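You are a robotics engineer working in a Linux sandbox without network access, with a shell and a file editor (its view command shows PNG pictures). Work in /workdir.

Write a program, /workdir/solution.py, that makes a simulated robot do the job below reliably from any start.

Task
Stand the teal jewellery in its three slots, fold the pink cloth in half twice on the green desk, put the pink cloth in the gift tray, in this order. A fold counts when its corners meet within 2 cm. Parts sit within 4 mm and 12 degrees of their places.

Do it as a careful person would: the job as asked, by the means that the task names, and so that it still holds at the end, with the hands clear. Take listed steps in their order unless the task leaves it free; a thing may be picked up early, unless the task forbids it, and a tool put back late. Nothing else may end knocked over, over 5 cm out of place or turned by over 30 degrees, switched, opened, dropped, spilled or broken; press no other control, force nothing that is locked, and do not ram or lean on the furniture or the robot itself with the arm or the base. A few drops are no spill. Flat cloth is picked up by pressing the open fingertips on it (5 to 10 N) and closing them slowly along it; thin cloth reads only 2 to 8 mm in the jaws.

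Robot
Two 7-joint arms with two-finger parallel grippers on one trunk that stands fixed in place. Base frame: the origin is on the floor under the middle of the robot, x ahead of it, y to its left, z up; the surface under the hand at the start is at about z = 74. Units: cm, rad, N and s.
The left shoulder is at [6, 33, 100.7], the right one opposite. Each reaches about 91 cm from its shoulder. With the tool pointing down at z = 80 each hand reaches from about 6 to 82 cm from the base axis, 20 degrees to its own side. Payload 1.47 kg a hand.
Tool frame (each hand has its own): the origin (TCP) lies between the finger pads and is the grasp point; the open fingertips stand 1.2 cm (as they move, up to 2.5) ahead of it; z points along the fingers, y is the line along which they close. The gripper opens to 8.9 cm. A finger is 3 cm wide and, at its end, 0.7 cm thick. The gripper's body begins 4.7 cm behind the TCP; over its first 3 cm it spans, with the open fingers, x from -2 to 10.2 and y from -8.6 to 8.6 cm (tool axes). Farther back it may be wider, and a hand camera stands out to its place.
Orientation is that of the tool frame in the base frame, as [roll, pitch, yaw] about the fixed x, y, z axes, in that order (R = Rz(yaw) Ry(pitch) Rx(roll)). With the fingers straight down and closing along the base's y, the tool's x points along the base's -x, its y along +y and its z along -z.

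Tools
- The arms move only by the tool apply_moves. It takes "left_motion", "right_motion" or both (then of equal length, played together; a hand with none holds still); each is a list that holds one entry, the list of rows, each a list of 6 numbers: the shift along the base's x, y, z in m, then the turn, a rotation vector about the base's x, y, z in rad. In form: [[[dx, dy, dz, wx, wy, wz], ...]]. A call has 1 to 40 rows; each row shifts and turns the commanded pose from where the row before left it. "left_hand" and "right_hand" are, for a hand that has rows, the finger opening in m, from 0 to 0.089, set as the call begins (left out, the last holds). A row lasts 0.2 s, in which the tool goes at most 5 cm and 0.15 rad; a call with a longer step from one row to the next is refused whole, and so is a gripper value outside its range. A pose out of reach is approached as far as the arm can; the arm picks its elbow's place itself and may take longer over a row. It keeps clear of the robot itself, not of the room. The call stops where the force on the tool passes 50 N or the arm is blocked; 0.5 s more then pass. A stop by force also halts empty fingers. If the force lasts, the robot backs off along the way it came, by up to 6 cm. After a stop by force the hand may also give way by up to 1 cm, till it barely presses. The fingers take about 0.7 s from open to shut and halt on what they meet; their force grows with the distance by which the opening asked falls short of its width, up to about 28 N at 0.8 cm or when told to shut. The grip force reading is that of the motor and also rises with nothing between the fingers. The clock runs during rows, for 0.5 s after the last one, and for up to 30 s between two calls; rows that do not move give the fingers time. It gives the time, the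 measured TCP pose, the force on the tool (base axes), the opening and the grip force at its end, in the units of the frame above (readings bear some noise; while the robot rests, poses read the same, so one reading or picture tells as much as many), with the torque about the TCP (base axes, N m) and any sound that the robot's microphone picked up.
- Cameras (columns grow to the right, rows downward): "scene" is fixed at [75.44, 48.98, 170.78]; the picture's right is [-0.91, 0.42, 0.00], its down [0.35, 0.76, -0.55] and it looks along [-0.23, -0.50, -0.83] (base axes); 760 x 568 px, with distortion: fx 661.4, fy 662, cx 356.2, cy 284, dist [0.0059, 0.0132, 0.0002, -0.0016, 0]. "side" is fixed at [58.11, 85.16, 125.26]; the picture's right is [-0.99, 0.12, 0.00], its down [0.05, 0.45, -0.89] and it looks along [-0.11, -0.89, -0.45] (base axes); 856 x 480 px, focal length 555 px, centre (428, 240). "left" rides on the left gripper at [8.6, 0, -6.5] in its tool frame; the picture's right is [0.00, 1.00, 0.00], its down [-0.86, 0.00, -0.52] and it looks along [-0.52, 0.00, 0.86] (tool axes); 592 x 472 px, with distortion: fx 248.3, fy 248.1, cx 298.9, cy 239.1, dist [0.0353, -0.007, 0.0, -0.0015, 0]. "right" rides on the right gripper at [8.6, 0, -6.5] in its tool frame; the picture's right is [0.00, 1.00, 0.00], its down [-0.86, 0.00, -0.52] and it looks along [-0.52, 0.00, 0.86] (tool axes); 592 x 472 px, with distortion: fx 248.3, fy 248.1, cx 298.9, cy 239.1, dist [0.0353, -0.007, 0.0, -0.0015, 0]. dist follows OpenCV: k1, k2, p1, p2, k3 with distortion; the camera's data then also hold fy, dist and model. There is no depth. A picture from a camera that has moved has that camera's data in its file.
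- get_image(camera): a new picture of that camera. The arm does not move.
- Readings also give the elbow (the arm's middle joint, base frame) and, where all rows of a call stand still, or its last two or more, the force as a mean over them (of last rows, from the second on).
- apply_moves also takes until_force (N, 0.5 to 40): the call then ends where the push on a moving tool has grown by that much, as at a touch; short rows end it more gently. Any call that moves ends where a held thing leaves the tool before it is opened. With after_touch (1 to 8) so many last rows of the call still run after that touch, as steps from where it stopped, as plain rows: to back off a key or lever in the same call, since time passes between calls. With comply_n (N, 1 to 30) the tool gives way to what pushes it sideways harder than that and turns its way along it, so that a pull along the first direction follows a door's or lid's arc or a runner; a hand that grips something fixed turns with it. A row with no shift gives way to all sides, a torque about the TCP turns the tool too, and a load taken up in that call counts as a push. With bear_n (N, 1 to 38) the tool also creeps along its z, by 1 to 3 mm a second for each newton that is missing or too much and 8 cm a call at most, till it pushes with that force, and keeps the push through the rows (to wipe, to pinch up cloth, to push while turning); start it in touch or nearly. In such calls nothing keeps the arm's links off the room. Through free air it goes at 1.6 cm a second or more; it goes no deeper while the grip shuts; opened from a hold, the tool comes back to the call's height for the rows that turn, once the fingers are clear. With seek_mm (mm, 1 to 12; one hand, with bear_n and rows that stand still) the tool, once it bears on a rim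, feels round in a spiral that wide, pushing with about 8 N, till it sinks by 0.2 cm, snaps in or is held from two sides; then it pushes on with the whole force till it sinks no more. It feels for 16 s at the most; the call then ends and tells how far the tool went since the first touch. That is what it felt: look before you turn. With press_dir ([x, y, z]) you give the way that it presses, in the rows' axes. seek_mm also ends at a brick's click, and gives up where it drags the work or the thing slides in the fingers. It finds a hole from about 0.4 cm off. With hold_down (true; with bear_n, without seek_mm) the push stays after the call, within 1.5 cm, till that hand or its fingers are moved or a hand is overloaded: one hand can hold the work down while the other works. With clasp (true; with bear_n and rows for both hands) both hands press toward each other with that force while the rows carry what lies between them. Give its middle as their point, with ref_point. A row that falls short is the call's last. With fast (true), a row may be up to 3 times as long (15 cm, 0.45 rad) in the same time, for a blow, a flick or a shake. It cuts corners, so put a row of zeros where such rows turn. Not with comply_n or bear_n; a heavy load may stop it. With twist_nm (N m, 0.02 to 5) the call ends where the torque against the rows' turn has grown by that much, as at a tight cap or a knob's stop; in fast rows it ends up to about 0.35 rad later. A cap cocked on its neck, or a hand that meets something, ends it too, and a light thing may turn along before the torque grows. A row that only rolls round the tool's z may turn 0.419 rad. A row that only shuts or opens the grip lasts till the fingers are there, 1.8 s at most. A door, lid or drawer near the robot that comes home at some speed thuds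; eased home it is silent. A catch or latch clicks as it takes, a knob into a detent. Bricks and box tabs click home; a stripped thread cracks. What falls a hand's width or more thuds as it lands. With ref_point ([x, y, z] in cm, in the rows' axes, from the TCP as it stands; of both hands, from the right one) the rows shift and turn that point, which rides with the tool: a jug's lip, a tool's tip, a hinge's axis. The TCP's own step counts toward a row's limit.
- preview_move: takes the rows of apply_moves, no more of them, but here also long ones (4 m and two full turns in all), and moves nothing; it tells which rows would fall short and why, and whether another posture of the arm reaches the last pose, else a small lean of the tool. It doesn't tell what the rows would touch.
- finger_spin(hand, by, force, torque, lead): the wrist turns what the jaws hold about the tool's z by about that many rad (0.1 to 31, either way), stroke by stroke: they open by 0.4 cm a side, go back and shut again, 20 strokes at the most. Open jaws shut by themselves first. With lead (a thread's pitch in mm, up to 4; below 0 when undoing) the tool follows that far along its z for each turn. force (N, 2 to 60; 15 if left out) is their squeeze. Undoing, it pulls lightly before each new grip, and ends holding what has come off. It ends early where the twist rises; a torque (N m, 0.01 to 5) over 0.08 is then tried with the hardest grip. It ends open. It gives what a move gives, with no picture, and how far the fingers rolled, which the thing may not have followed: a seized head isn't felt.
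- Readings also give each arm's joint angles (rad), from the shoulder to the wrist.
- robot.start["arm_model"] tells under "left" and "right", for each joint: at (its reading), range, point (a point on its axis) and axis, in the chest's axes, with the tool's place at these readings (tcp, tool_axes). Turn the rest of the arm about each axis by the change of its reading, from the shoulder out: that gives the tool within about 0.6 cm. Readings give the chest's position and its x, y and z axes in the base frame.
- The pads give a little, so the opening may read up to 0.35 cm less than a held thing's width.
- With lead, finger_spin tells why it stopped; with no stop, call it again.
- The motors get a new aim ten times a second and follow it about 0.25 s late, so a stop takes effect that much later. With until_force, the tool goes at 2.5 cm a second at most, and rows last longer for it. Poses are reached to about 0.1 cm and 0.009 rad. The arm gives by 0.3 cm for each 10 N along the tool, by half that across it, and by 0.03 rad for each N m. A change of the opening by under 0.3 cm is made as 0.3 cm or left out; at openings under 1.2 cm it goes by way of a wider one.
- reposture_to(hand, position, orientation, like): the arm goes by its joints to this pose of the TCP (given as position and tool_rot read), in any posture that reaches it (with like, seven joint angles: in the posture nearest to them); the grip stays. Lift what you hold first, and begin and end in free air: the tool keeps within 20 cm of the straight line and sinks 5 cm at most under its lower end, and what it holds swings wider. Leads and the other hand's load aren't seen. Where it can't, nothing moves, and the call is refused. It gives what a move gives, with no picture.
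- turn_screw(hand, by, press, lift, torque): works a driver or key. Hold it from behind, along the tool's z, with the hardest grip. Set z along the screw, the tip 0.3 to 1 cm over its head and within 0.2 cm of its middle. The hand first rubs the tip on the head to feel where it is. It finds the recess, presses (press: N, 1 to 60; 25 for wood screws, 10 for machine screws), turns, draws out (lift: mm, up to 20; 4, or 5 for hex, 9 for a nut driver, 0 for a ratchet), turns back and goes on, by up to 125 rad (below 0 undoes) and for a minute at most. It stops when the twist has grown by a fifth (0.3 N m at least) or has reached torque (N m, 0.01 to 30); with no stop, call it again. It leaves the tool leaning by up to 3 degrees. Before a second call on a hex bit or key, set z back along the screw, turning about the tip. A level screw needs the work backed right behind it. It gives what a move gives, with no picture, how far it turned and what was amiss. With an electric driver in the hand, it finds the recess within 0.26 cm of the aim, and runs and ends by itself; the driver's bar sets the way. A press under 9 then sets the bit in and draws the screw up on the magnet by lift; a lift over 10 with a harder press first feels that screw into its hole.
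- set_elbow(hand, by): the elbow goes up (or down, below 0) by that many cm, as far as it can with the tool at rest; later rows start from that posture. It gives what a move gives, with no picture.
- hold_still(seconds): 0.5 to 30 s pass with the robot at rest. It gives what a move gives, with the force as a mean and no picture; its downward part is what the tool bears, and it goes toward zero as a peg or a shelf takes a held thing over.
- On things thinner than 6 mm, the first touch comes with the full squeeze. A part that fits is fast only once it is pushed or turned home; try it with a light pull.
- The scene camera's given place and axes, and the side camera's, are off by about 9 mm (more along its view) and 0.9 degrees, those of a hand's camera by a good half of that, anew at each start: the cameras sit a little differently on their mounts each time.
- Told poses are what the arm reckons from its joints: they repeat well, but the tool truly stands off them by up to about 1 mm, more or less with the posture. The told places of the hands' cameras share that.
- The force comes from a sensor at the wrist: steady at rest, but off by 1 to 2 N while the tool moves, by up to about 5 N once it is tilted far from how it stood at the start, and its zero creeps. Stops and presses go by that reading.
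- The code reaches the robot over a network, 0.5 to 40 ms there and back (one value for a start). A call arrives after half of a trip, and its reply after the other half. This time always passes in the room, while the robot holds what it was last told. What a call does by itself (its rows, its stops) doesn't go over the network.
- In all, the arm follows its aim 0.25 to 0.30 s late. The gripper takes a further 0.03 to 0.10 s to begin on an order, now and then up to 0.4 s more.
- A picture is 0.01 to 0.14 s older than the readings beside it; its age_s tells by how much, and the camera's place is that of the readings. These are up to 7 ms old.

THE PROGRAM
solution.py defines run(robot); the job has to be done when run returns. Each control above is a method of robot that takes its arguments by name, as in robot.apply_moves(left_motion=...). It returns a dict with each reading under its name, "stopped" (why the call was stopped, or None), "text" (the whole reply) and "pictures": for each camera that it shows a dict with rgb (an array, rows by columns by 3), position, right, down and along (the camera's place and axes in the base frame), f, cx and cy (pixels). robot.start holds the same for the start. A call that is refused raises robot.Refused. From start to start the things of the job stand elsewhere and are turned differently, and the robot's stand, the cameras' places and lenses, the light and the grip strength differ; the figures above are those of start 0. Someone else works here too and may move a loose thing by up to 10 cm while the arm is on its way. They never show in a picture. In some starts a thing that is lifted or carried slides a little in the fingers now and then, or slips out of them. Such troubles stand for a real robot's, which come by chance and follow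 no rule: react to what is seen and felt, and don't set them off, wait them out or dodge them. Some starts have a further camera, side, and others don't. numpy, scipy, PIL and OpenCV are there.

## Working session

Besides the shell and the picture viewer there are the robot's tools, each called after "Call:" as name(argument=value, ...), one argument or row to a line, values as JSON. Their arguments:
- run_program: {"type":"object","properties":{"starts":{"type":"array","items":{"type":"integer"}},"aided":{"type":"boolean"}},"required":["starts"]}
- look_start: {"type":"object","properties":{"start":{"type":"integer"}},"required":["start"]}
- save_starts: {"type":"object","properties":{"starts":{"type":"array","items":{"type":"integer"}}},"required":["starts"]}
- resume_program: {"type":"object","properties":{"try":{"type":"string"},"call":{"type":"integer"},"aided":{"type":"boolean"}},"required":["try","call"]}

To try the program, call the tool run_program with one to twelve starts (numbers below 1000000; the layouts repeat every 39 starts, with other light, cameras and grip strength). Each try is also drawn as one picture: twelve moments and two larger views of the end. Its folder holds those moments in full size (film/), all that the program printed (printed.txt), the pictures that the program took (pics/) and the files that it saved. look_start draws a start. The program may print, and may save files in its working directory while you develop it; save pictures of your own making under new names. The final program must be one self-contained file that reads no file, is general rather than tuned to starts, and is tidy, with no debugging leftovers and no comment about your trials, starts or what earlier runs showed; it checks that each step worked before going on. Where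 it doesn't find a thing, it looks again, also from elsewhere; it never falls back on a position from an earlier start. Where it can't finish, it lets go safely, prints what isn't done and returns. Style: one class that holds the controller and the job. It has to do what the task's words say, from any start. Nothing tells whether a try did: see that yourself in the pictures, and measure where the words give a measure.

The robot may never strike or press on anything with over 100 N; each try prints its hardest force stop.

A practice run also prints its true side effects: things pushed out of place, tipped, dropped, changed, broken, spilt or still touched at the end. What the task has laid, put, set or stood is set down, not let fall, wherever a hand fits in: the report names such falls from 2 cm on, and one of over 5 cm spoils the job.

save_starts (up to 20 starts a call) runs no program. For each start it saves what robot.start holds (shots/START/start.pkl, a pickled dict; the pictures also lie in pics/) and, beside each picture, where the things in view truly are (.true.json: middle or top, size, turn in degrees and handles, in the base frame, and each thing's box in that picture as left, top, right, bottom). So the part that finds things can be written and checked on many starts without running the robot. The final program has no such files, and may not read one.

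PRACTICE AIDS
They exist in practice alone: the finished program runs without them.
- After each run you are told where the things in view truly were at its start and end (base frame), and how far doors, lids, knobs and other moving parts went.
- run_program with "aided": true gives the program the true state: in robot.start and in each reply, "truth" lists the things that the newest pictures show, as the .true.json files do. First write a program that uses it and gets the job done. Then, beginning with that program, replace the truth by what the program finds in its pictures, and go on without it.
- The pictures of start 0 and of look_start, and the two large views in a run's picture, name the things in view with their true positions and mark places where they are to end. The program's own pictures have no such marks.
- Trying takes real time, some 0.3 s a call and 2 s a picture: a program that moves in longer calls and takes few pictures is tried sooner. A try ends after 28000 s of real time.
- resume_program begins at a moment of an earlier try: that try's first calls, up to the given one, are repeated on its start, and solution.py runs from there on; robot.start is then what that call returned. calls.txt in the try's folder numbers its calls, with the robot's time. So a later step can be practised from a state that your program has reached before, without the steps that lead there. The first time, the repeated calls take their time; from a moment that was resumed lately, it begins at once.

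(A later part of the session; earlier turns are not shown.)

```bash
cd /workdir; cat dev/part_vision.py
```

```text
    # -------------------------------------------------------------- pictures

    def picture(self, hand):
        return self.view(hand, self.call("get_image", camera=hand)["pictures"][hand])

    def view(self, hand, shot):
        """A hand camera's picture with its lens, its colour masks and the part that the fingers leave free."""
        rgb = np.asarray(shot["rgb"], np.float32)
        red, blue, _ = np.moveaxis(shades(cv2.GaussianBlur(rgb, (0, 0), 0.8)), -1, 0)
        view = dict(hand=hand, rgb=rgb, position=np.array(shot["position"]), lens=shot.get("dist", np.zeros(5)),
                    axes=Rotation.from_matrix([shot["right"], shot["down"], shot["along"]]).as_matrix(),
                    focal=np.array([shot["f"], shot.get("fy", shot["f"])]), centre=np.array([shot["cx"], shot["cy"]]),
                    teal=red < -0.3, pink=(red > 0.2) & (red + 2 * blue > 0.15),
                    green=(abs(red + 0.06) < 0.15) & (abs(blue + 0.14) < 0.14) & (rgb[..., 1] > 50))
        free = np.zeros(rgb.shape[:2], np.uint8)
        free[1:int(0.85 * len(free)), 1:-1] = 1
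        gap = self.opening(hand) / 2
        tip = tip_at(2 * gap) + 0.55
        finger = [(gap - 0.5, tip), (gap + 1.3, tip), (gap - 0.5, -5), (gap / 2 + 7, -5), (gap / 2 + 5, -2.5)]
        for side in (-1, 1):
            corners = np.array([(x, side * y, z) for x in (-2, 2) for y, z in finger])
            pixels = self.project(view, self.position(hand) + corners @ self.axes(hand).T)
            cv2.fillConvexPoly(free, cv2.convexHull(pixels[pixels[:, 1] > 0].astype(np.int32)), 0)
        view["free"] = free > 0
        view["bare"] = view["free"] & ~grow(view["teal"] | view["pink"], 2)
        return view

    def camera(self, view, mount=None):
        """Place and axes of the camera, corrected for how it sits on its mount."""
        mount = self.mount[view["hand"]] if mount is None else mount
        return view["position"] + mount[:3] @ view["axes"], turn(mount[3:]).T @ view["axes"]

    def project(self, view, points, mount=None):
        eye, axes = self.camera(view, mount)
        local = (points - eye) @ axes.T
        x, y = np.moveaxis(local[..., :2] / np.maximum(local[..., 2:], 1e-3), -1, 0)
        k1, k2, p1, p2, k3 = view["lens"]
        r = np.minimum(x * x + y * y, 3)
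        gain = 1 + r * (k1 + r * (k2 + r * k3))
        bent = np.stack([x * gain + 2 * p1 * x * y + p2 * (r + 2 * x * x),
                         y * gain + 2 * p2 * x * y + p1 * (r + 2 * y * y)], -1)
        return np.where((r < 3)[..., None], bent * view["focal"] + view["centre"], -999)

    @staticmethod
    def sample(image, pixels):
        """Colours or mask values at a two-dimensional array of pixel positions."""
        values = cv2.remap(image.astype(np.float32), pixels.astype(np.float32), None, cv2.INTER_LINEAR)
        return values > 0.5 if image.dtype == bool else values

    def from_above(self, view, low, high, cell, z, *layers):
        """A grid of points at height z, and layers of the picture as they look there."""
        xs, ys = np.arange(low[0], high[0], cell), np.arange(low[1], high[1], cell)
        grid = np.stack(np.meshgrid(xs, ys, [z], indexing="ij"), -1)[:, :, 0]
        pixels = self.project(view, grid)
        return [grid] + [self.sample(view[layer], pixels) for layer in layers]

    def on_desk(self, points, margin=0.0):
        return (np.abs(unplace(self.pose["desk"], points)[..., :2]) < np.array(DESK_HALF) - margin).all(-1)

    def match(self, view, name, centre, span, yaws, cell):
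        """The pose near `centre` at which the thing's looks correlate best with the picture, and how well."""
        z, patches = LOOKS[name]
        radius = np.hypot(*patches[0][1])
        low, high = centre[:2] - span - radius, centre[:2] + span + radius
        grid, rgb, seen = self.from_above(view, low, high, cell, z, "rgb", "bare")
        seen = (seen & self.on_desk(grid)).astype(np.float32)
        image = shades(rgb) * seen[..., None]
        half = int(radius / cell)
        window = grid[:2 * half + 1, :2 * half + 1] - grid[half, half]

        def slide(layer, stencil):
            return cv2.matchTemplate(np.ascontiguousarray(layer), stencil.astype(np.float32), cv2.TM_CCORR)

        best = (None, -1.0)
        for yaw in yaws:
            local = (window @ turn(UP * yaw))[..., :2]
            looks, inside = np.zeros(window.shape), np.zeros(window.shape[:2])
            for middle, size, colour in patches:
                patch = (np.abs(local - middle) < size).all(-1)
                looks[patch], inside[patch] = shades(colour), 1
            count = slide(seen, inside) + 1
            image_sum = np.array([slide(image[..., k], inside) for k in range(3)])
            looks_sum = np.array([slide(seen, looks[..., k]) for k in range(3)])
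            shared = slide(image, looks) - (image_sum * looks_sum).sum(0) / count
            image_spread = slide((image ** 2).sum(-1), inside) - (image_sum ** 2).sum(0) / count
            looks_spread = slide(seen, (looks ** 2).sum(-1)) - (looks_sum ** 2).sum(0) / count
            spread = np.sqrt(np.abs(np.maximum(image_spread, looks_spread / 4) * looks_spread)) + 1e-2
            score = shared / spread * np.minimum(count / inside.sum() / 0.6, 1)
            i, j = np.unravel_index(np.argmax(score), score.shape)
            if score[i, j] > best[1]:
                best = (np.r_[grid[i + half, j + half, :2], yaw], score[i, j])
        return best

    def edges(self, view, name, pose, reach):
        """Where the picture shows the points of a thing's outline, looked for within `reach` of that pose."""
        eye = unplace(pose, self.camera(view)[0])
        model = []
        for middle, half, z_without, z_within, step in OUTLINES[name]:
            for k in range(4):
                out, along = unit(k * np.pi / 2), unit((k + 1) * np.pi / 2)
                depth, length = half[k % 2], half[1 - k % 2]
                z = z_without if (eye - at(middle, 0)) @ out > depth else z_within
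                if z is not None:
                    offsets = np.linspace(-0.85, 0.85, int(np.clip(4 * length, 1, 24)) + 2)[1:-1] * length
                    model += [np.r_[at(middle, z) + depth * out + o * along, out, step, depth] for o in offsets]
        local, out, step, depth = np.split(np.array(model), [3, 6, 9], axis=1)
        points, out = place(pose, local), out @ turn(UP * pose[2]).T
        pixels = self.project(view, points)
        along = self.project(view, points + 0.05 * np.cross(UP, out)) - pixels
        along /= np.linalg.norm(along, axis=1, keepdims=True) + 1e-9
        across = along[:, ::-1] * [-1, 1]
        scale = (across * (self.project(view, points + 0.05 * out) - pixels)).sum(1, keepdims=True) / 0.05
        across *= np.sign(scale)
        offsets = np.arange(-24, 24.1, 0.5)
        near = np.abs(offsets) <= np.maximum(np.minimum(reach, depth) * np.abs(scale), 2)
        scan = pixels[:, None] + offsets[:, None] * across[:, None]
        colours = np.mean([self.sample(view["rgb"], scan + k * along[:, None]) for k in (-1.5, -0.5, 0.5, 1.5)], 0)
        slope = -2 * gaussian_filter1d((colours * step[:, None]).sum(-1), 1.6, axis=1, order=1)
        peak = np.argmax(np.where(near, slope, -np.inf), 1).clip(1, len(offsets) - 2)
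        before, top, after = (slope[np.arange(len(peak)), peak + k] for k in (-1, 0, 1))
        offset = offsets[peak] + 0.25 * (before - after) / np.minimum(before - 2 * top + after, -1e-6)
        visible = (self.sample(view["bare"], scan) | ~near).all(1)
        found = visible & (top > 2) & (top >= before) & (top >= after)
        return dict(view=view, name=name, local=local[found], across=across[found], visible=visible.sum(),
                    pixels=(pixels + offset[:, None] * across)[found])

    def misfit(self, edges, pose, mount=None):
        pixels = self.project(edges["view"], place(pose, edges["local"]), mount)
        return ((pixels - edges["pixels"]) * edges["across"]).sum(1)

    def fit(self, view, name, pose, reaches=(0.8, 0.4, 0.2), share=0.55):
        """The thing's pose from its edges in one picture, or None if too few of them agree."""
        for reach in reaches:
            edges, start = self.edges(view, name, pose, reach), pose
            if len(edges["local"]) < 12:
                return None
            pose = least_squares(lambda p: np.r_[self.misfit(edges, p), (p - start) * [1, 1, 10]], start,
                                 loss="cauchy").x
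        return pose if (np.abs(self.misfit(edges, pose)) < 1.5).sum() > share * edges["visible"] else None

    def search(self, view, name):
        """The thing's pose anywhere on the desk, or None."""
        yaws = np.radians(np.arange(0, 360 if name == "tray" else 180, 6))
        pose, score = self.match(view, name, self.pose["desk"], np.array(DESK_HALF), yaws, 0.5)
        if score < 0.6:
            return None
        pose = self.match(view, name, pose, 1.5, pose[2] + np.radians([-4, -2, 0, 2, 4]), 0.25)[0]
        pose = self.fit(view, name, pose, share=0.3)
        if pose is not None and name == "rest":
            flipped = pose + [0, 0, np.pi]
            if name in self.pose:
                return pose if np.cos(pose[2] - self.pose[name][2]) > 0 else flipped
            return max(pose, flipped, key=lambda p: sum(self.likeness(view, n, *self.stand(n, p)) for n in PIECES))
        return pose

    def find_desk(self, views):
        """The desk's pose, from where its front part parts green from the rest best, then from its edges."""
        cell, border, votes = 0.5, 12, 0
        for view in views:
            grid, green, bare = self.from_above(view, (8, -95), (95, 75), cell, DESK_Z, "green", "bare")
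            votes = votes + np.where(green, 1.0, -1.0) * bare
        front = np.ones((2 * border, int(2 * DESK_HALF[1] / cell)), np.float32)
        stencil = np.pad(front, ((border, 0), (border, border)), constant_values=-1)
        score = cv2.matchTemplate(np.sign(votes).astype(np.float32), stencil, cv2.TM_CCORR)
        i, j = np.unravel_index(np.argmax(score), score.shape)
        pose = np.r_[grid[i + border, j + border, :2] + DESK_HALF, 0]
        fits = [self.fit(view, "desk", pose, (2, 0.8, 0.4), 0.3) for view in views]
        fits = [fit for fit in fits if fit is not None]
        return np.mean(fits, 0) if fits else None

    def calibrate(self, views):
        """Fit the camera mounts and the poses of desk, rest and tray to all pictures together."""
        names, sightings = list(OUTLINES), []
        for view in views:
            for name in names:
                pose = self.pose[name]
                if name != "desk":
                    pose, score = self.match(view, name, pose, 2.5, pose[2] + np.radians([-2, 0, 2]), 0.25)
                    if score < 0.55:
                        continue
                pose = self.fit(view, name, pose, (2, 0.8, 0.4) if name == "desk" else (0.8, 0.4, 0.2), 0.3)
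                if pose is not None:
                    sightings.append(self.edges(view, name, pose, 0.25))

        def unpack(x):
            return dict(zip(SIDE, x[:12].reshape(2, 6))), dict(zip(names, x[12:].reshape(-1, 3)))

        def misfits(x):
            mounts, poses = unpack(x)
            return np.concatenate([mount / MOUNT_SPREAD for mount in mounts.values()]
                                  + [self.misfit(e, poses[e["name"]], mounts[e["view"]["hand"]]) for e in sightings])

        x = np.concatenate([*self.mount.values(), *(self.pose[name] for name in names)])
        for loss in ("soft_l1", "cauchy"):
            x = least_squares(misfits, x, loss=loss, f_scale=0.8, x_scale="jac", max_nfev=40).x
            self.mount, self.pose = unpack(x)
            sightings = [self.edges(e["view"], e["name"], self.pose[e["name"]], 0.25) for e in sightings]

    def overview(self, hand, y):
        return np.array([self.pose["desk"][0] - 15, y, 104.5]), tool(0, np.radians(25))

    def locate(self, name, hand):
        """Find the rest or the tray anew: from above its last place, then from across the desk."""
        middle = self.pose["desk"][1]
        poses = [self.overview(hand, middle + SIDE[hand] * y) for y in (20, 5, 32)]
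        if name in self.pose:
            target = at(self.pose[name], DESK_Z)
            poses.insert(0, self.viewpoint(hand, target, bearing(hand, target), 24))
        for goal in poses:
            self.travel({hand: goal})
            pose = self.search(self.picture(hand), name)
            if pose is not None:
                self.pose[name] = pose
                return
        raise RuntimeError(f"the {name} was not found")

    def survey(self):
        """Find the desk, the rest and the tray, and learn how the hand cameras sit on their mounts."""
        views = [self.view(hand, self.now["pictures"][hand]) for hand in SIDE]
        for hand in SIDE:
            self.unwind(hand, np.array([36, 22 * SIDE[hand], 105.0]), tool(0, np.radians(20)))
            views.append(self.picture(hand))
        desk = self.find_desk(views)
        if desk is None:
            raise RuntimeError("the desk was not found")
        self.pose["desk"] = desk
        things = {"left": "rest", "right": "tray"}
        self.travel({hand: self.overview(hand, desk[1] + 22 * SIDE[hand]) for hand in SIDE})
        for hand, name in things.items():
            views.append(self.picture(hand))
            pose = self.search(views[-1], name)
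            if pose is None:
                self.locate(name, hand)
            else:
                self.pose[name] = pose
        for facing in (-1.3, 1.3):
            self.travel({hand: self.viewpoint(hand, at(self.pose[name], REST_Z), facing, 17)
                         for hand, name in things.items()})
            views += [self.picture(hand) for hand in SIDE]
        self.calibrate(views)
        self.origin = dict(self.pose)
```

```bash
cd /workdir; cat dev/part_jewel.py
```

```text
    # ------------------------------------------------------- seeing the pieces

    def stand(self, name, pose=None):
        """Centre and axis of a piece on the rest."""
        pose = self.pose["rest"] if pose is None else pose
        return place(pose, PIECES[name]["stand"]), unit(pose[2] + np.pi / 2)

    def seat(self, name):
        """Centre and axis of a piece in its slot."""
        piece, pose = PIECES[name], self.pose["tray"]
        return place(pose, (piece["slot"], SLOT_Y, piece["stand"][2] + INSERT_Z - REST_Z)), unit(pose[2] + np.pi / 2)

    def others(self, name):
        """Name, centre and axis of the other pieces."""
        return [(other, *(self.seat if other in self.seated else self.stand)(other))
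                for other in PIECES if other != name]

    def rims(self, view, name, centre, axis):
        """The two rims of a piece in the picture."""
        piece, angles = PIECES[name], np.linspace(0, 2 * np.pi, 48, endpoint=False)[:, None]
        first = np.cross(axis, [0.6, 0.48, 0.64])
        first /= np.linalg.norm(first)
        rim = centre + piece["radius"] * (np.cos(angles) * first + np.sin(angles) * np.cross(axis, first))
        return self.project(view, np.r_[rim - axis * piece["width"] / 2, rim + axis * piece["width"] / 2])

    def silhouette(self, view, name, centre, axis):
        mask, pixels = np.zeros(view["teal"].shape, np.uint8), self.rims(view, name, centre, axis)
        if (pixels > -999).all():
            cv2.fillConvexPoly(mask, cv2.convexHull(np.int32(pixels * 16)), 1, shift=4)
        return mask > 0

    def likeness(self, view, name, centre, axis):
        """How much of the piece's silhouette is teal, less what is teal just outside it."""
        shape = self.silhouette(view, name, centre, axis)
        border = grow(shape, 5) & ~grow(shape, 1)
        return (view["teal"][shape].sum() - view["teal"][border].sum()) / (shape.sum() + 1)

    def teal_blobs(self, view, name):
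        """The pixels of each teal patch that is not one of the other pieces."""
        teal = view["teal"].copy()
        for other in self.others(name):
            teal &= ~grow(self.silhouette(view, *other), 4)
        count, labels = cv2.connectedComponents(grow(teal, 4).astype(np.uint8))
        blobs = [np.argwhere(teal & (labels == label))[:, ::-1] for label in range(1, count)]
        return [blob for blob in blobs if len(blob) > 25]

    def fit_piece(self, views, name, near, shape, starts):
        """Fit `shape`, a function from parameters to centre and axis, to the teal patch nearest to a point."""
        compass = np.array([unit(a)[:2] for a in np.arange(24) * np.pi / 12]).T
        extents = []
        for view in views:
            spot = self.project(view, near)
            blobs = [b for b in self.teal_blobs(view, name) if np.linalg.norm(b - spot, axis=1).min() < 90]
            if not blobs:
                return None
            extents.append((max(blobs, key=len) @ compass).max(0) + 0.7)

        def misfits(x):
            return np.concatenate([(self.rims(view, name, *shape(x)) @ compass).max(0) - extent
                                   for view, extent in zip(views, extents)])

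        rough = [least_squares(misfits, start, loss="soft_l1", max_nfev=30).x for start in starts]
        best = min((least_squares(misfits, x, loss="cauchy", max_nfev=30) for x in rough), key=lambda fit: fit.cost)
        self.note("fit", name, best.x, np.median(np.abs(best.fun)))
        return best.x if np.median(np.abs(best.fun)) < 2 else None

    def offset_in_jaws(self, view, name, offset):
        """The held piece's centre in the tool frame: as it was taken, unless it is seen to have slid."""
        position, axes = self.position("right"), self.axes("right")
        seen = self.fit_piece([view], name, position + axes @ offset,
                              lambda xz: (position + axes @ [xz[0], 0, xz[1]], axes[:, 1]), [offset[[0, 2]]])
        if seen is None or np.linalg.norm(seen - offset[[0, 2]]) < 0.45:
            return offset
        return np.array([seen[0], 0, seen[1]])

    def spot_stray(self, name, near):
        """Roughly where a piece lies that is neither held nor on the rest: looked for near a point, then all over."""
        desk = self.pose["desk"]
        target = at(near, DESK_Z)
        poses = [("right", self.viewpoint("right", target, bearing("right", target), 24))]
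        poses += [(hand, self.overview(hand, desk[1] + y)) for hand, y in (("right", -8), ("right", -30), ("left", 22))]
        for hand, goal in poses:
            if hand == "left":
                self.go_home("right")
            self.travel({hand: goal}, width=OPEN)
            view = self.picture(hand)
            grid = self.from_above(view, desk[:2] - DESK_HALF, desk[:2] + DESK_HALF, 0.4, DESK_Z + 1.5)[0].reshape(-1, 3)
            pixels = self.project(view, grid)
            for blob in sorted(self.teal_blobs(view, name), key=len, reverse=True):
                apart = np.linalg.norm(pixels - (blob.min(0) + blob.max(0)) / 2, axis=1)
                if apart.min() < 8:
                    return grid[np.argmin(apart)]
        raise RuntimeError(f"the {name} was not found")

    def find_stray(self, name, near):
        """Centre and axis of a stray piece, and the hand that looked at it."""
        def shape(x):
            return x[:3], np.cos(x[4]) * unit(x[3]) + np.sin(x[4]) * UP

        for _ in range(3):
            near = self.spot_stray(name, near)
            hand = "left" if spare_reach("left", at(near, 84), tool(0)) > 2 else "right"
            self.go_home("right" if hand == "left" else "left")
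            views = []
            for facing in bearing(hand, near) + np.array([-1.0, 1.0]):
                self.travel({hand: self.viewpoint(hand, near, facing, 14)}, width=OPEN)
                views.append(self.picture(hand))
            starts = [np.r_[near, yaw, rise] for yaw in np.arange(4) * np.pi / 4 for rise in (0, 1.3)]
            found = self.fit_piece(views, name, near, shape, starts)
            if found is not None:
                centre, axis = shape(found)
                return centre, axis * np.copysign(1, axis[2]), hand
        raise RuntimeError(f"how the {name} lies could not be made out")

    # ------------------------------------------------------- moving the pieces

    def holds(self, hand, width):
        return abs(self.opening(hand) - width + 0.1) < 0.3

    def take(self, hand, position, axes, width, opening):
        """Come down over a thing of that width, grip it and lift it a little; the pose it was gripped at, or None."""
        self.travel({hand: (position + 3.5 * UP, axes)}, width=opening)
        self.go(hand, (position, axes), step=0.5, until_force=3)
        gripped = self.position(hand), self.axes(hand)
        if self.arrived(hand, position, 0.45):
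            self.grip([hand], max(width - 0.8, 0))
        self.shift(hand, 2.5 * UP, step=1.25)
        if self.holds(hand, width) and self.now[hand + "_gripper_force"] > 6:
            return gripped
        self.shift(hand, 6 * UP, width=opening)
        return None

    def face_pose(self, name, centre, facing, tilt):
        """The tool pose that takes a standing piece by its faces, no deeper than its slot will allow."""
        piece, axes = PIECES[name], tool(facing, tilt)
        clear = REST_Z + 0.45 - piece["stand"][2] + FINGER * np.sin(abs(tilt))
        return centre - (TIP + max(piece["radius"] - 2, clear / np.cos(tilt))) * axes[:, 2], axes

    def plan_piece(self, name, *places):
        """The least tilt that reaches the piece at all places (centre, axis), their facings, and what it spares."""
        def best(centre, axis, tilt):
            return max((min(self.spare("right", *self.face_pose(name, centre, facing, tilt), opening, 3), 3),
                        np.cos(facing - bearing("right", centre)), facing)
                       for facing in heading(axis) + np.array([1, -1]) * np.pi / 2)

        opening, plans = PIECES[name]["width"] + 2.4, []
        for tilt in np.radians(np.arange(0, 21 if name == "ring" else 36, 5)):
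            spares, _, facings = zip(*(best(*place_, tilt) for place_ in places))
            plans.append((tilt, facings, min(*spares, 1.0)))
        return max(plans, key=lambda plan: plan[2])

    def look_closely(self, thing, position, axes, back, height, **options):
        """Hover near a tool pose and refine the thing's pose; the picture, or None if the thing has moved."""
        hover = position - back * axes[:, 0] - height * axes[:, 2]
        self.travel({"right": (hover, axes)}, height=position[2] + 4, **options)
        self.call("hold_still", seconds=0.5)
        view = self.picture("right")
        pose = self.fit(view, thing, self.pose[thing], (0.6, 0.3, 0.15))
        if pose is None:
            return None
        self.pose[thing] = pose
        return view

    def on_rest(self, name):
        """Look whether the piece stands on the rest, and where the rest is now."""
        for _ in range(3):
            tilt, facings, _ = self.plan_piece(name, self.stand(name), self.seat(name))
            pose = self.face_pose(name, self.stand(name)[0], facings[0], tilt)
            view = self.look_closely("rest", *pose, 1, 10, width=PIECES[name]["width"] + 2.4)
            if view is not None and self.likeness(view, name, *self.stand(name)) > 0.4:
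                return True
            before = self.pose["rest"]
            self.locate("rest", "right")
            if view is not None and np.linalg.norm(self.pose["rest"] - before) < 0.5:
                break
        return False

    def take_by_faces(self, name, centre, axis):
        """Take a standing piece; its centre in the tool frame, or None."""
        tilt, facings, _ = self.plan_piece(name, (centre, axis), self.seat(name))
        width = PIECES[name]["width"]
        position, axes = self.face_pose(name, centre, facings[0], tilt)
        opening = next((o for o in width + np.array([2.4, 1.4]) if self.headroom(name, position, axes, o) > 0), width + 0.7)
        gripped = self.take("right", position, axes, width, opening)
        return gripped and (centre - gripped[0]) @ gripped[1] * [1, 0, 1]

    def ground(self, name, points):
        """The height of what stands on the desk at these points, apart from the named piece and the cloth."""
        tray, heights = self.pose["tray"], np.full(len(points), DESK_Z)
        heights[gap_to_box(self.pose["rest"], REST_HALF, points) < 0.15] = REST_Z
        heights[gap_to_box(tray, TRAY_HALF, points) < 0.15] = RIM_Z
        inside = gap_to_box(tray, np.array(TRAY_HALF) - 0.55, points) == 0
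        heights[inside] = np.where(unplace(tray, points[inside])[:, 1] > 6, INSERT_Z, DESK_Z + 0.4)
        for other, centre, axis in self.others(name):
            radius, width = PIECES[other]["radius"], PIECES[other]["width"]
            heights[gap_to_box((*centre[:2], heading(axis)), (width / 2, radius), points) < 0.2] = centre[2] + radius
        return heights

    def headroom(self, name, position, axes, opening):
        """How far the tips of the opened fingers stay above what stands round a piece."""
        tips = [(x, side * (opening / 2 + y), tip_at(opening))
                for x in np.linspace(-FINGER, FINGER, 9) for y in (0, 0.4, 0.8) for side in (-1, 1)]
        tips = position + np.array(tips) @ axes.T
        return (tips[:, 2] - self.ground(name, tips)).min()

    def take_across(self, hand, name, centre, axis):
        """Take a piece across its diameter, sticking out at the side; its centre in the tool frame, or None."""
        radius, width = PIECES[name]["radius"], PIECES[name]["width"]
        opening, options = min(2 * radius + 1.4, OPEN), []
        low = centre[2] - max(width / 2 - 0.15, 0.3 if axis[2] < 0.95 else 0)
        for facing in heading(axis) + np.radians(np.arange(0, 360, 10 if axis[2] > 0.95 else 180)):
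            for tilt in np.radians([0, 15, 30]):
                axes = tool(facing, tilt)
                tips = at(centre + (1.1 if radius < FINGER else 0.5) * unit(facing), low + FINGER * np.sin(tilt) / 2)
                position = tips - tip_at(2 * radius) * axes[:, 2]
                spare = self.spare(hand, position, axes, opening, 4)
                options.append((min(spare, 1), min(self.headroom(name, position, axes, opening), -0.1), -tilt,
                                np.cos(facing - bearing(hand, centre)), facing, position))
        _, _, tilt, _, facing, position = max(options, key=lambda option: option[:4])
        gripped = self.take(hand, position, tool(facing, -tilt), 2 * radius, opening)
        return gripped and (centre - gripped[0]) @ gripped[1] * [1, 0, 1]

    def set_down(self, hand, name):
        """Lay the held piece on a free part of the desk that both hands reach; where it was laid."""
        desk = self.pose["desk"]
        spots = np.mgrid[-20:-10:2.0, -20:35:2.0, 0:1].reshape(3, -1).T + at(desk, 82)
        room = np.minimum(gap_to_box(self.pose["tray"], TRAY_HALF, spots), gap_to_box(self.pose["rest"], REST_HALF, spots))
        spot = max(zip(spots, room), key=lambda s: min(s[1], *(spare_reach(h, s[0], tool(0)) + 3 for h in SIDE)))[0]
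        self.travel({hand: (spot, tool(bearing(hand, spot)))}, height=86)
        self.go(hand, (at(spot, DESK_Z), None), step=0.5, until_force=2)
        self.grip([hand], min(self.opening(hand) + 1.5, OPEN))
        self.shift(hand, 9 * UP)
        return spot

    def hand_over(self, name, offset):
        """Pass a piece that the left hand holds across to the right hand, by its faces; its centre there, or None."""
        radius, width = PIECES[name]["radius"], PIECES[name]["width"]
        middle = np.array([max(self.pose["desk"][0] - 11, 44), 0, 87.5])
        giving, taking = tool(np.pi / 2, -np.pi / 4), tool(0, np.pi / 4, np.pi / 2)
        taken = np.array([0, 0, TIP + max(radius - 2, 0.6)])
        self.travel({"right": (middle - taking @ (taken + [0, 0, 9]), taking)}, width=width + 2)
        self.travel({"left": (middle - giving @ offset, giving)})
        if self.holds("left", 2 * radius):
            goal = self.position("left") + self.axes("left") @ offset - taking @ taken
            self.go("right", (goal - 2 * taking[:, 2], taking))
            self.go("right", (goal, taking), step=0.3, until_force=3)
            self.grip(["right"], max(width - 0.8, 0))
        passed = self.holds("right", width)
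        if passed:
            self.grip(["left"], min(2 * radius + 1.5, OPEN), rows=2)
        else:
            self.grip(["right"], width + 2)
        self.move({hand: [(self.position(hand) + [0, SIDE[hand] * 8, 1], None)] for hand in SIDE})
        if self.holds("left", 2 * radius):
            self.go_home("right")
            self.set_down("left", name)
        self.go_home("left")
        return taken if passed else None

    def take_stray(self, name, near):
        """Get a stray piece into the right hand, by its faces; its centre in the tool frame, or None."""
        centre, axis, hand = self.find_stray(name, near)
        self.note("stray", name, centre, axis, hand)
        if axis[2] < 0.55:
            self.go_home("left")
            return self.take_by_faces(name, centre, axis)
        offset = self.take_across(hand, name, centre, axis)
        if offset is not None and hand == "left" and self.axes(hand)[:, 2] @ -axis > 0.97:
            return self.hand_over(name, offset)
        if offset is not None:
            self.set_down(hand, name)
        self.go_home("left")
        return None

    def insert(self, name, offset):
        """Stand the held piece in its slot, feeling for it sideways if it meets the edge."""
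        piece, tilt = PIECES[name], np.arccos(min(-self.axes("right")[2, 2], 1))
        if tilt > np.radians(37) or self.plan_piece(name, self.seat(name))[0] > tilt:
            tilt = self.plan_piece(name, self.seat(name))[0]
        for _ in range(3):
            centre, axis = self.seat(name)
            facing = max(heading(axis) + np.array([1, -1]) * np.pi / 2, key=lambda facing: (
                min(self.spare("right", centre - tool(facing, tilt) @ offset, tool(facing, tilt), piece["width"], 3), 3),
                np.cos(facing - bearing("right", centre))))
            view = self.look_closely("tray", centre - tool(facing, tilt) @ offset, tool(facing, tilt), 4, 8)
            if not self.holds("right", piece["width"]):
                return
            if view is None:
                self.locate("tray", "right")
                continue
            offset = self.offset_in_jaws(view, name, offset)
            centre, axis = self.seat(name)
            axes = tool(nearest_facing(axis, facing), tilt)
            home, depth = centre - axes @ offset, INSERT_Z - centre[2] + piece["radius"]
            self.go("right", (home + (depth + 3) * UP, axes), (home + (depth + 1) * UP, axes), step=3)
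            for aside in np.array([0, 1, -1, 2, -2, 3, -3]) * 0.07:
                if not self.holds("right", piece["width"]):
                    return
                above = home + aside * axis + (depth + 0.5) * UP
                self.go("right", (above, axes), step=0.5)
                self.go("right", (at(above, home[2] - 0.8), axes), step=0.25, until_force=5)
                self.note("touch", aside, self.position("right") - home, self.force("right"))
                if self.position("right")[2] < home[2] + 0.55 * depth:
                    self.grip(["right"], piece["width"] + 2)
                    self.shift("right", 4 * UP, step=2)
                    return
                self.shift("right", 0.5 * UP)
        raise RuntimeError(f"the {name} does not go into its slot")

    def in_slot(self, name):
        """Look whether the piece stands in its slot."""
        tilt, facings, _ = self.plan_piece(name, self.seat(name))
        for _ in range(2):
            view = self.look_closely("tray", *self.face_pose(name, self.seat(name)[0], facings[0], tilt), 4, 9)
            if view is not None:
                self.note("in slot", name, self.likeness(view, name, *self.seat(name)))
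                return self.likeness(view, name, *self.seat(name)) > 0.55
            self.locate("tray", "right")
        return False

    def stand_piece(self, name):
        """Bring a piece from the rest to its slot, and from wherever it gets to if it slips."""
        left_rest = False
        for _ in range(10):
            centre, axis = self.seat(name)
            pull = max(range(12), key=lambda pull: self.plan_piece(name, (centre - pull * unit(0), axis))[2])
            near = self.position("right") if left_rest else self.stand(name)[0]
            if pull and not left_rest:
                self.relocate("tray", self.pose["tray"] - [pull + 1, 0, 0], 0.1)
            if not left_rest and self.on_rest(name):
                offset = self.take_by_faces(name, *self.stand(name))
            else:
                offset, left_rest = self.take_stray(name, near), True
            if offset is not None:
                left_rest = True
                self.insert(name, offset)
                near = self.position("right")
                if np.linalg.norm((near - self.seat(name)[0])[:2]) < 7 and self.in_slot(name):
                    return self.seated.append(name)
        raise RuntimeError(f"the {name} could not be brought to its slot")

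    def stand_jewellery(self):
        self.go_home("left")
        for name in PIECES:
            self.stand_piece(name)

    # --------------------------------------------------- making room on the desk

    def plan_hold(self, name, goal):
        """The best hold for bringing a thing to a goal pose: a function from pose to tool pose, and what it spares."""
        def hold(point, facing, tilt):
            def tool_pose(pose):
                axes = tool(pose[2] + facing, tilt)
                return place(pose, point) + FINGER * np.sin(tilt) * UP - (TIP - 0.2) * axes[:, 2], axes

            return tool_pose, min(2.0, *(self.spare("right", *tool_pose(pose), min(thickness + 3.5, OPEN), 8)
                                         for pose in (self.pose[name], goal)))

        thickness, holds = HOLDS[name]
        return max((hold(point, facing, tilt) for tilt in np.radians([0, 10, 20, 30]) for point, facing in holds),
                   key=lambda option: option[1])

    def relocate(self, name, goal, lift):
        """Take hold of the rest or the tray and bring it to the goal pose, `lift` above the desk."""
        thickness = HOLDS[name][0]
        for _ in range(4):
            self.grip(["right"], min(thickness + 3.5, OPEN), rows=1)
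            if self.look_closely(name, *self.plan_hold(name, goal)[0](self.pose[name]), 1, 12) is None:
                self.locate(name, "right")
                continue
            tool_pose = self.plan_hold(name, goal)[0]
            (start, start_axes), (end, end_axes) = tool_pose(self.pose[name]), tool_pose(goal)
            self.travel({"right": (start + 3 * UP, start_axes)})
            if self.go("right", (start, start_axes), step=0.5, until_force=4):
                self.grip(["right"], max(thickness - 1, 0))
                self.go("right", (start + lift * UP, start_axes), (end + lift * UP, end_axes),
                        (end + min(lift, 0.8) * UP, end_axes), step=2.5 if lift > 0.5 else 0.7)
                self.go("right", (end - 0.4 * UP, end_axes), step=0.3, until_force=4)
                self.grip(["right"], min(thickness + 3.5, OPEN))
            self.shift("right", 8 * UP, step=2.5)
            self.pose[name] = goal
            self.locate(name, "right")
            error = self.pose[name] - goal
            self.note("relocated", name, error)
            if np.linalg.norm(error[:2]) < 1.5 and abs(np.sin(error[2])) < 0.15:
                return
        raise RuntimeError(f"the {name} could not be moved")

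    def lift_between(self, start, goal):
        """How high the rest has to be carried on the straight way between two poses."""
        body = [(x, y, 0) for x in (-10.5, -5, 0, 5, 10.5) for y in (-3, 3)]
        swept = np.array([place(pose, body) for pose in np.linspace(start, goal, 12)])
        if min(np.linalg.norm(swept - at(self.seat(name)[0], 0), axis=-1).min() for name in PIECES) < 9:
            return 10.0
        return 4.5 if gap_to_box(self.pose["tray"], TRAY_HALF, swept).min() < 1.5 else 1.5

    def park_rest(self):
        """Set the empty rest aside, so that the desk's left part is free for the cloth."""
        desk, tray, rest = (self.pose[name] for name in ("desk", "tray", "rest"))
        body = [(x, y, 0) for x in (-10.5, -5, 0, 5, 10.5) for y in (-3, 3)]
        options = []
        for yaw in rest[2] + np.radians(np.arange(-90, 91, 15)):
            centres = np.mgrid[-22:12:1.5, -42:10:1.5, 0:1].reshape(3, -1).T + at(desk, 0)
            points = centres[:, None] + place((0, 0, yaw), body)
            free = self.on_desk(points, 1).all(1) & (gap_to_box(tray, TRAY_HALF, points).min(1) > 3)
            free &= np.linalg.norm(centres - at(self.seat("bangle")[0], 0), axis=1) > 13
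            for centre, reach_left in zip(centres[free], points[free, :, 1].max(1)):
                cost = 3 * max(reach_left - desk[1] + 5, 0) + np.linalg.norm(centre[:2] - rest[:2]) / 5
                options.append((cost + abs(yaw - rest[2]), np.r_[centre[:2], yaw]))
        options = sorted(options, key=lambda option: option[0])[:300]
        options.sort(key=lambda option: option[0] + 1.5 * self.lift_between(rest, option[1]))
        for _, goal in options:
            if self.plan_hold("rest", goal)[1] > 1:
                self.origin["rest"] = rest
                return self.relocate("rest", goal, self.lift_between(rest, goal))
        raise RuntimeError("there is no room to set the rest aside")

    def put_back(self):
        goal = self.origin["rest"]
        self.relocate("rest", goal, self.lift_between(self.pose["rest"], goal))
```

```bash
cd /workdir; cat dev/part_tail.py dev/part_debug.py dev/build.py; echo ----; cat dev/x3.py; echo ----; cat dev/x1.py; echo ---; cat dev/tops.py; echo ---; cat dev/rows.py; cat dev/variants.json
```

```text
    # ------------------------------------------------------------------- job

    def run(self):
        try:
            self.survey()
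            self.stand_jewellery()
            self.todo.pop(0)
            self.park_rest()
            self.put_back()
        except (RuntimeError, self.robot.Refused) as trouble:
            print(f"Stopped: {trouble}. Not done: {'; '.join(self.todo)}.")
        self.go_home(*SIDE)


def run(robot):
    Job(robot).run()

import pickle, time, traceback
np.set_printoptions(precision=2, suppress=True, linewidth=200)
class Dev(Job):
    def __init__(self, robot):
        super().__init__(robot); self.n = 0; self.T = {}; self.calls = 0; self.t0 = time.time()
        self.f = open('log.txt', 'w', buffering=1); self.see(robot.start)
    def see(self, o):
        if o.get('truth'): self.T.update({t['name']: t for t in o['truth']})
    def note(self, *a):
        print(f"{self.now['clock']:6.1f} #{self.calls}", *[np.round(x, 2) if isinstance(x, (float, np.ndarray)) else x for x in a], file=self.f)
    def call(self, control, **k):
        o = super().call(control, **k); self.see(o); self.calls += 1
        hs = [h for h in SIDE if h + '_motion' in k or k.get('hand') == h]
        for h in hs:
            print(f"   {self.now['clock']:6.1f} #{self.calls} {control[:5]} {h[0]} n{len(k.get(h + '_motion', [[]])[0])}", self.position(h), 'F', self.force(h), 'w', self.opening(h), self.now[h + '_gripper_force'],
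                  'q', np.array(self.now[h + '_joint angles']), (o.get('stopped') or '')[:70], *[l[:110] for l in o['text'].split('\n') if 'reach' in l or 'sound' in l or 'heard' in l or 'short' in l], file=self.f)
        return o
    def view(self, hand, shot):
        v = super().view(hand, shot); self.n += 1; v['n'] = self.n
        cv2.imwrite(f'p{self.n:03d}_{hand}.jpg', shot['rgb'][..., ::-1], [cv2.IMWRITE_JPEG_QUALITY, 92])
        state = {k: x for k, x in self.now.items() if k.startswith(('left_', 'right_', 'clock'))}
        pickle.dump(dict(shot, hand=hand, state=state, truth=dict(self.T), mount=dict(self.mount), pose=dict(self.pose), origin=dict(self.origin), calls=self.calls), open(f'p{self.n:03d}_{hand}.pkl', 'wb'))
        c = self.T.get('pink cloth')
        for nm in PIECES:
            t = self.T.get('teal resin ' + nm)
            if t and hand == 'right' and np.linalg.norm(np.array(t['centre']) - self.position(hand)) < 7: self.note('true offset', nm, (np.array(t['centre']) - self.position(hand)) @ self.axes(hand), t['tilt'])
        self.note('pic', self.n, hand, *([c['own_corners'], c['lies_open']] if c and self.cloth_log else []))
        return v
    cloth_log = False; k = 0; peeks = False
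    def peek(self):
        self.note('peek', self.corners().round(1).tolist(), *[self.fingertips(h) for h in self.holding()])
        if not self.peeks: return
        cam = 'side' if 'side' in self.robot.start['pictures'] else 'scene'
        self.k += 1; cv2.imwrite(f'c{self.k:02d}_{cam}.jpg', self.call('get_image', camera=cam)['pictures'][cam]['rgb'][..., ::-1])
    def corners(self): return np.array(self.T['pink cloth']['own_corners']) if 'pink cloth' in self.T else np.zeros((0, 3))
    top = None
    def px(self, p): return int((self.top_c[1] + 25 - p[1]) * 8), int((self.top_c[0] + 25 - p[0]) * 8)
    def save_top(self): cv2.imwrite(self.top_f, self.top[..., ::-1])
    def cloth_outline(self, views, *a, **k):
        o = super().cloth_outline(views, *a, **k)
        c = self.top_c = np.array([self.pose['desk'][0], self.bench()[1] if o is None else o[:, 1].mean()])
        im = self.top = np.ascontiguousarray(self.from_above(views[0], c - 25, c + 25, 0.125, 74.2, 'rgb')[1][::-1, ::-1].clip(0, 255).astype(np.uint8))
        if o is not None:
            for p in o[::4]: cv2.circle(im, self.px(p), 0, (255, 255, 255), -1)
            for t in self.tips(o): cv2.circle(im, self.px(t['point']), 3, (255, 255, 0), 1)
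            cv2.putText(im, f"{self.area(o) / CLOTH ** 2:.2f}", (330, 22), 0, 0.7, (255, 255, 255), 2)
        for i, q in enumerate(self.corners()): cv2.circle(im, self.px(q), 2, (0, 0, 255), -1); cv2.putText(im, str(i), self.px(q), 0, 0.6, (0, 0, 255), 2)
        self.k += 1; self.top_f = f'c{self.k:02d}_top.jpg'; self.save_top()
        pickle.dump(dict(outline=o, corners=self.corners(), pose=dict(self.pose), pics=[v['n'] for v in views], calls=self.calls), open(self.top_f[:-3] + 'pkl', 'wb'))
        self.note('TOP', self.k, None if o is None else self.area(o) / CLOTH ** 2, self.corners().round(1).tolist())
        return o
    def pinch(self, poses, opening, *a, **k):
        if self.top is not None:
            for h, (p, R) in poses.items():
                for sd in (-1, 1): cv2.line(self.top, *[self.px(p + R @ [x, sd * opening / 2, TIP]) for x in (-1.5, 1.5)], (0, 255, 0) if h == 'left' else (0, 255, 255), 2)
            self.save_top()
        r = super().pinch(poses, opening, *a, **k); self.note('PINCH', r, *[self.opening(h) for h in poses]); return r
    def restore(self, run):
        import glob
        P = pickle.load(open(sorted(glob.glob(f'/workdir/runs/{run}/p[0-9]*.pkl'))[-1], 'rb'))
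        self.mount, self.pose, self.origin = P['mount'], P['pose'], P['origin']
    def variant(self):
        import json
        V = json.load(open('/workdir/dev/variants.json')); json.dump(V[1:], open('/workdir/dev/variants.json', 'w')); return V[0]
    def gaps(self):
        C = self.corners()[:, :2]; return [round(float(np.linalg.norm(C[i] - C[k])), 1) for i, k in ((0, 1), (1, 2), (2, 3), (3, 0), (0, 2), (1, 3))]
    def quick_start(self):
        HOLDS['rest'] = (6.0, [((4, 0, 74.4), 0), ((7, 0, 74.4), np.pi)])
        self.survey(); self.go_home('left'); self.park_rest(); self.note('bench', self.bench())
    def calibrate(self, views):
        super().calibrate(views); self.note('mount', self.mount, self.pose)
def run(robot):
    job = Dev(robot)
    try: MAIN(job)
    except Exception: traceback.print_exc(file=job.f); print(traceback.format_exc()[-400:])
    job.note('real', time.time() - job.t0)
def MAIN(job): job.run()
#!/usr/bin/env python3
"""build.py final | dev [extra.py]"""
import sys,re
d='/workdir/dev/'
s=''.join(open(d+f'part_{p}.py').read() for p in('head','motion','vision','jewel','cloth','tail'))
if sys.argv[1]=='final':
    s=re.sub(r'^ *self\.note\(.*\)\n','',s,flags=re.M)
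    open(d+'job_final.py','w').write(s)
else:
    s+=open(d+'part_debug.py').read()
    open(d+'job.py','w').write(s)
    for f in sys.argv[2:]: s+='\n'+open(f).read()
open('/workdir/solution.py','w').write(s)
----
def MAIN(j):
    v=j.variant(); j.restore(v.pop('run')); steps=v.pop('steps'); j.fp.update(v); j.peeks=True; print(v)
    q=j.quadrangle(j.look_at_cloth()); j.note(q)
    for k in steps:
        {'1':j.first_fold,'2':j.second_fold,'3':j.put_in_tray}[k](q)
        if k=='3':
            t=place(j.pose['tray'],COMPARTMENT); j.travel({'right':j.viewpoint('right',t,bearing('right',t),24)},width=OPEN); j.cloth_outline([j.picture('right')],74.8)
            print(unplace(j.pose['tray'],j.corners()).round(1).tolist())
        else: q=j.quadrangle(j.look_at_cloth()); j.note(q)
        print(k,j.gaps(),j.calls)
        if k=='2' and max(j.gaps())>4: break
----
def MAIN(j):
    j.peeks=True; j.quick_start(); held=[]; A=[]
    for it in range(5):
        o=j.look_at_cloth(); A.append(round(j.area(o)/CLOTH**2,2))
        if j.area(o)>0.96*CLOTH**2 or it==4: break
        held=j.spread_once(o,held)
    print(A)
---
"""tops.py run [kind]: one row per start"""
import sys,glob,cv2,numpy as np
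kind=sys.argv[2] if len(sys.argv)>2 else 'top'; cols=int(sys.argv[3]) if len(sys.argv)>3 else 5
rows=[]
for d in sorted(glob.glob(f'/workdir/runs/{sys.argv[1]}*')):
    fs=sorted(glob.glob(d+'/c*_top.jpg')) if kind=='top' else sorted(glob.glob(d+'/c*_s*.jpg'))
    W=1600//cols; ims=[]
    for f in fs:
        im=cv2.imread(f); H=W if kind=='top' else W*2//3
        im=cv2.resize(im,(W,H),interpolation=cv2.INTER_AREA); cv2.putText(im,d.split('start')[1]+' '+f.split('/')[-1][:3],(3,16),0,0.55,(0,255,255),2); ims.append(im)
    while len(ims)%cols: ims.append(ims[0]*0)
    rows+=[np.hstack(ims[i:i+cols]) for i in range(0,len(ims),cols)]
cv2.imwrite('/workdir/view/'+('a' if kind=='top' else 'b')+'.png',np.vstack(rows))
---
"""rows.py runs...: one row per run: tops (not the first) and cropped side views"""
import sys,glob,cv2,numpy as np
rows=[]; W=228
for r in sys.argv[1:]:
  for d in sorted(glob.glob(f'/workdir/runs/{r}*')):
    ims=[]
    for f in sorted(glob.glob(d+'/c[0-9]*.jpg'))[1:]:
        im=cv2.imread(f); b,g,rr=[im[...,k].astype(float)+5 for k in range(3)]
        m=(np.log(rr/g)>0.3)&(np.log(rr/g)+2*np.log(b/g)>0.25); m=cv2.erode(m.astype(np.uint8),np.ones((3,3)))
        ys,xs=np.nonzero(m); cy,cx=(int(np.median(ys)),int(np.median(xs))) if len(ys) else (200,200)
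        h=130 if 'top' in f else 75
        im=np.pad(im,((h,h),(h,h),(0,0)))[cy:cy+2*h,cx:cx+2*h]
        im=cv2.resize(im,(W,W),interpolation=cv2.INTER_AREA if 'top' in f else cv2.INTER_CUBIC); cv2.putText(im,d.split('/')[-1].replace('start','')+' '+f.split('/')[-1][:3],(3,14),0,0.45,(0,255,255),1); ims.append(im)
    while len(ims)%7 or not ims: ims.append(np.zeros((W,W,3),np.uint8))
    rows+=[np.hstack(ims[i:i+7]) for i in range(0,len(ims),7)]
cv2.imwrite('/workdir/view/a.png',np.vstack(rows))
[]
```

```bash
cd /workdir; cat dev/x4.py; ls runs | tail -14; for r in 029 032; do echo == $r; cat runs/${r}_start104/printed.txt | head -30; grep -v '^   ' runs/${r}_start104/log.txt | cut -c1-260 | head -40; done
```

```text
def MAIN(j):
    v=j.variant(); j.restore(v.pop('run')); j.picture('right'); j.go_home('left')
    for w,f,along,slow,tilt in v['tests']:
        j.travel({'right':(np.array([42,20,92.]),tool(0))}); j.picture('right')
        C=j.corners(); mid=C.mean(0); pt=np.array([mid[0]-14.4*(1-along),mid[1],74])
        P={'right':tips_on(pt,tool(0,np.radians(tilt)))}
        j.travel({h:(p+3*UP,R) for h,(p,R) in P.items()},width=w)
        k=j.press(P,f); z=j.position('right')[2]
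        if slow:
            for o in np.arange(w-slow,1.1,-slow): j.grip(P,o,rows=1,**k)
        j.grip(P,0,rows=1,**k); D=j.corners()-C; r=j.opening('right'),j.now['right_gripper_force']
        j.shift('right',1.5*UP); j.picture('right'); D2=j.corners()-C
        print((w,f,along,slow,tilt),round(z,2),r,j.opening('right'),'top',D[[1,2],1],'bottom',D[[0,3],1],D2[[0,3],1])
        j.press(P,f); j.grip(P,w+0.3,rows=1,**k); j.shift('right',5*UP)
025_start101
025_start104
025_start113
026_start0
027_start100
027_start101
027_start104
027_start113
028_start104
029_start104
030_start104
031_start104
032_start104
033_start104
== 029
(4, 25, 0.5, 0, 0) 76.56 (0.22, 27.9) 0.18 top [ 1.6 -0.7] bottom [ 1.6 -0.3] [ 1.2 -0.8]
(4, 14, 0.5, 0.5, 0) 76.55 (0.55, 5.9) 0.44 top [ 1.9 -0.8] bottom [ 1.8 -0.7] [ 1.5 -1.1]
(7, 14, 0.5, 0, 0) 75.98 (0.37, 9.0) 0.37 top [ 3.4 -2.5] bottom [ 3.2 -2.3] [ 2.3 -2.6]
(4, 7, 0.1, 0, 0) 76.57 (0.22, 4.8) 0.22 top [ 0.9 -0.5] bottom [ 1.  -0.5] [ 1.  -0.6]
(4, 14, 0.9, 0, 0) 76.59 (0.48, 7.5) 0.18 top [ 1.9 -1.4] bottom [ 1.9 -1.2] [ 1.1 -1.4]
(2.5, 25, 0.5, 0, 0) 76.66 (0.33, 21.6) 0.15 top [ 1.1 -0.3] bottom [0.9 0.3] [0.5 0. ]
(4, 14, 0.5, 0, 25) 76.96 (0.44, 6.5) 0.33 top [ 1.9 -0.6] bottom [ 1.8 -0.7] [ 1.7 -1.2]
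(4, 35, 0.5, 0, 0) 76.57 (0.22, 27.4) 0.22 top [ 3.  -0.3] bottom [ 2.6 -0.4] [ 2.6 -0.6]
 162.5 #1 pic 1 right
 166.7 #4 pic 2 right
 175.2 #11 pic 3 right
 182.3 #18 pic 4 right
 198.3 #30 pic 5 right
 205.2 #37 pic 6 right
 216.7 #44 pic 7 right
 223.7 #51 pic 8 right
 235.4 #58 pic 9 right
 242.2 #65 pic 10 right
 255.6 #72 pic 11 right
 268.0 #79 pic 12 right
 276.4 #86 pic 13 right
 283.2 #93 pic 14 right
 295.3 #100 pic 15 right
 303.2 #107 pic 16 right
 311.0 #114 pic 17 right
 315.9 #119 real 389.61
== 032
{'w2': 6, 'shut': 0, 'shut3': 0}
2 [1.6, 0.8, 2.4, 1.6, 1.8, 2.7] 20
[[9.7, -2.3, 74.5], [6.9, 0.7, 74.5], [5.2, 4.0, 74.8], [9.7, -3.9, 74.5]]
3 [4.1, 3.7, 9.0, 1.6, 7.7, 5.3] 35
 163.7 #2 pic 1 left
 163.7 #3 pic 2 right
 163.7 #3 TOP 1 0.51 [[52.3, 5.7, 74.1], [52.4, 6.3, 74.1], [52.4, 35.1, 74.1], [52.3, 34.1, 74.1]]
 163.7 #3 [[38.57 35.54 74.  ]
 [37.85  6.08 74.  ]
 [52.8   5.92 74.  ]
 [53.05 34.85 74.  ]]
 180.3 #10 PINCH ['right'] 0.3
 185.7 #12 peek [[69.2, 19.9, 76.1], [70.0, 19.6, 77.5], [68.9, 19.7, 77.3], [69.5, 18.7, 75.9]] [68.02 13.63 89.34]
 190.1 #14 peek [[51.2, 20.1, 74.1], [49.7, 20.6, 74.1], [49.4, 19.9, 74.1], [51.3, 18.5, 74.1]] [38.04 13.63 75.13]
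 197.0 #19 pic 3 left
 197.0 #20 pic 4 right
 197.0 #20 TOP 4 0.27 [[51.2, 20.1, 74.1], [49.7, 20.6, 74.1], [49.4, 19.9, 74.1], [51.4, 18.5, 74.1]]
 197.0 #20 [[35.05 21.06 74.  ]
 [35.11  6.45 74.  ]
 [50.72  6.64 74.  ]
 [51.16 20.75 74.  ]]
 208.9 #27 PINCH ['right'] 0.18
 216.1 #28 peek [[61.6, -25.1, 76.0], [65.3, -21.9, 76.0], [63.1, -19.3, 74.9], [60.3, -26.1, 75.8]] [ 62.33 -24.42  88.23]
 220.3 #30 peek [[58.4, -22.1, 74.5], [56.3, -18.6, 74.5], [55.6, -14.9, 74.8], [58.0, -23.6, 74.5]] [ 43.25 -19.63  75.6 ]
 228.0 #35 pic 5 right
 228.0 #35 TOP 7 0.31 [[58.4, -22.1, 74.5], [56.4, -18.5, 74.5], [55.6, -14.9, 74.8], [58.0, -23.6, 74.5]]
 228.0 #35 real 172.52
```

```bash
cd /workdir; python3 dev/rows.py 032; cat runs/032_start104/calls.txt | tail -45 | cut -c1-120
```

```text
82 144.0 s get_image
83 148.9 s apply_moves
84 148.9 s get_image
85 150.3 s apply_moves
86 154.0 s apply_moves
87 155.3 s apply_moves
88 159.6 s reposture_to
89 162.3 s reposture_to
90 162.3 s get_image
91 162.5 s get_image
92 163.7 s apply_moves
93 163.7 s get_image
94 163.8 s get_image
95 166.0 s apply_moves
96 169.2 s apply_moves
97 170.3 s apply_moves
98 171.4 s apply_moves
99 172.6 s apply_moves
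100 178.1 s apply_moves
101 180.3 s apply_moves
102 184.7 s apply_moves
103 185.7 s hold_still
104 185.7 s get_image
105 190.1 s apply_moves
106 190.1 s get_image
107 191.5 s apply_moves
108 193.4 s apply_moves
109 197.0 s apply_moves
110 197.0 s get_image
111 197.1 s get_image
112 199.4 s apply_moves
113 203.6 s apply_moves
114 204.5 s apply_moves
115 205.5 s apply_moves
116 206.6 s apply_moves
117 207.8 s apply_moves
118 208.9 s apply_moves
119 216.1 s apply_moves
120 216.1 s get_image
121 220.3 s apply_moves
122 220.3 s get_image
123 221.7 s apply_moves
124 223.7 s apply_moves
125 228.0 s apply_moves
126 228.1 s get_image
```

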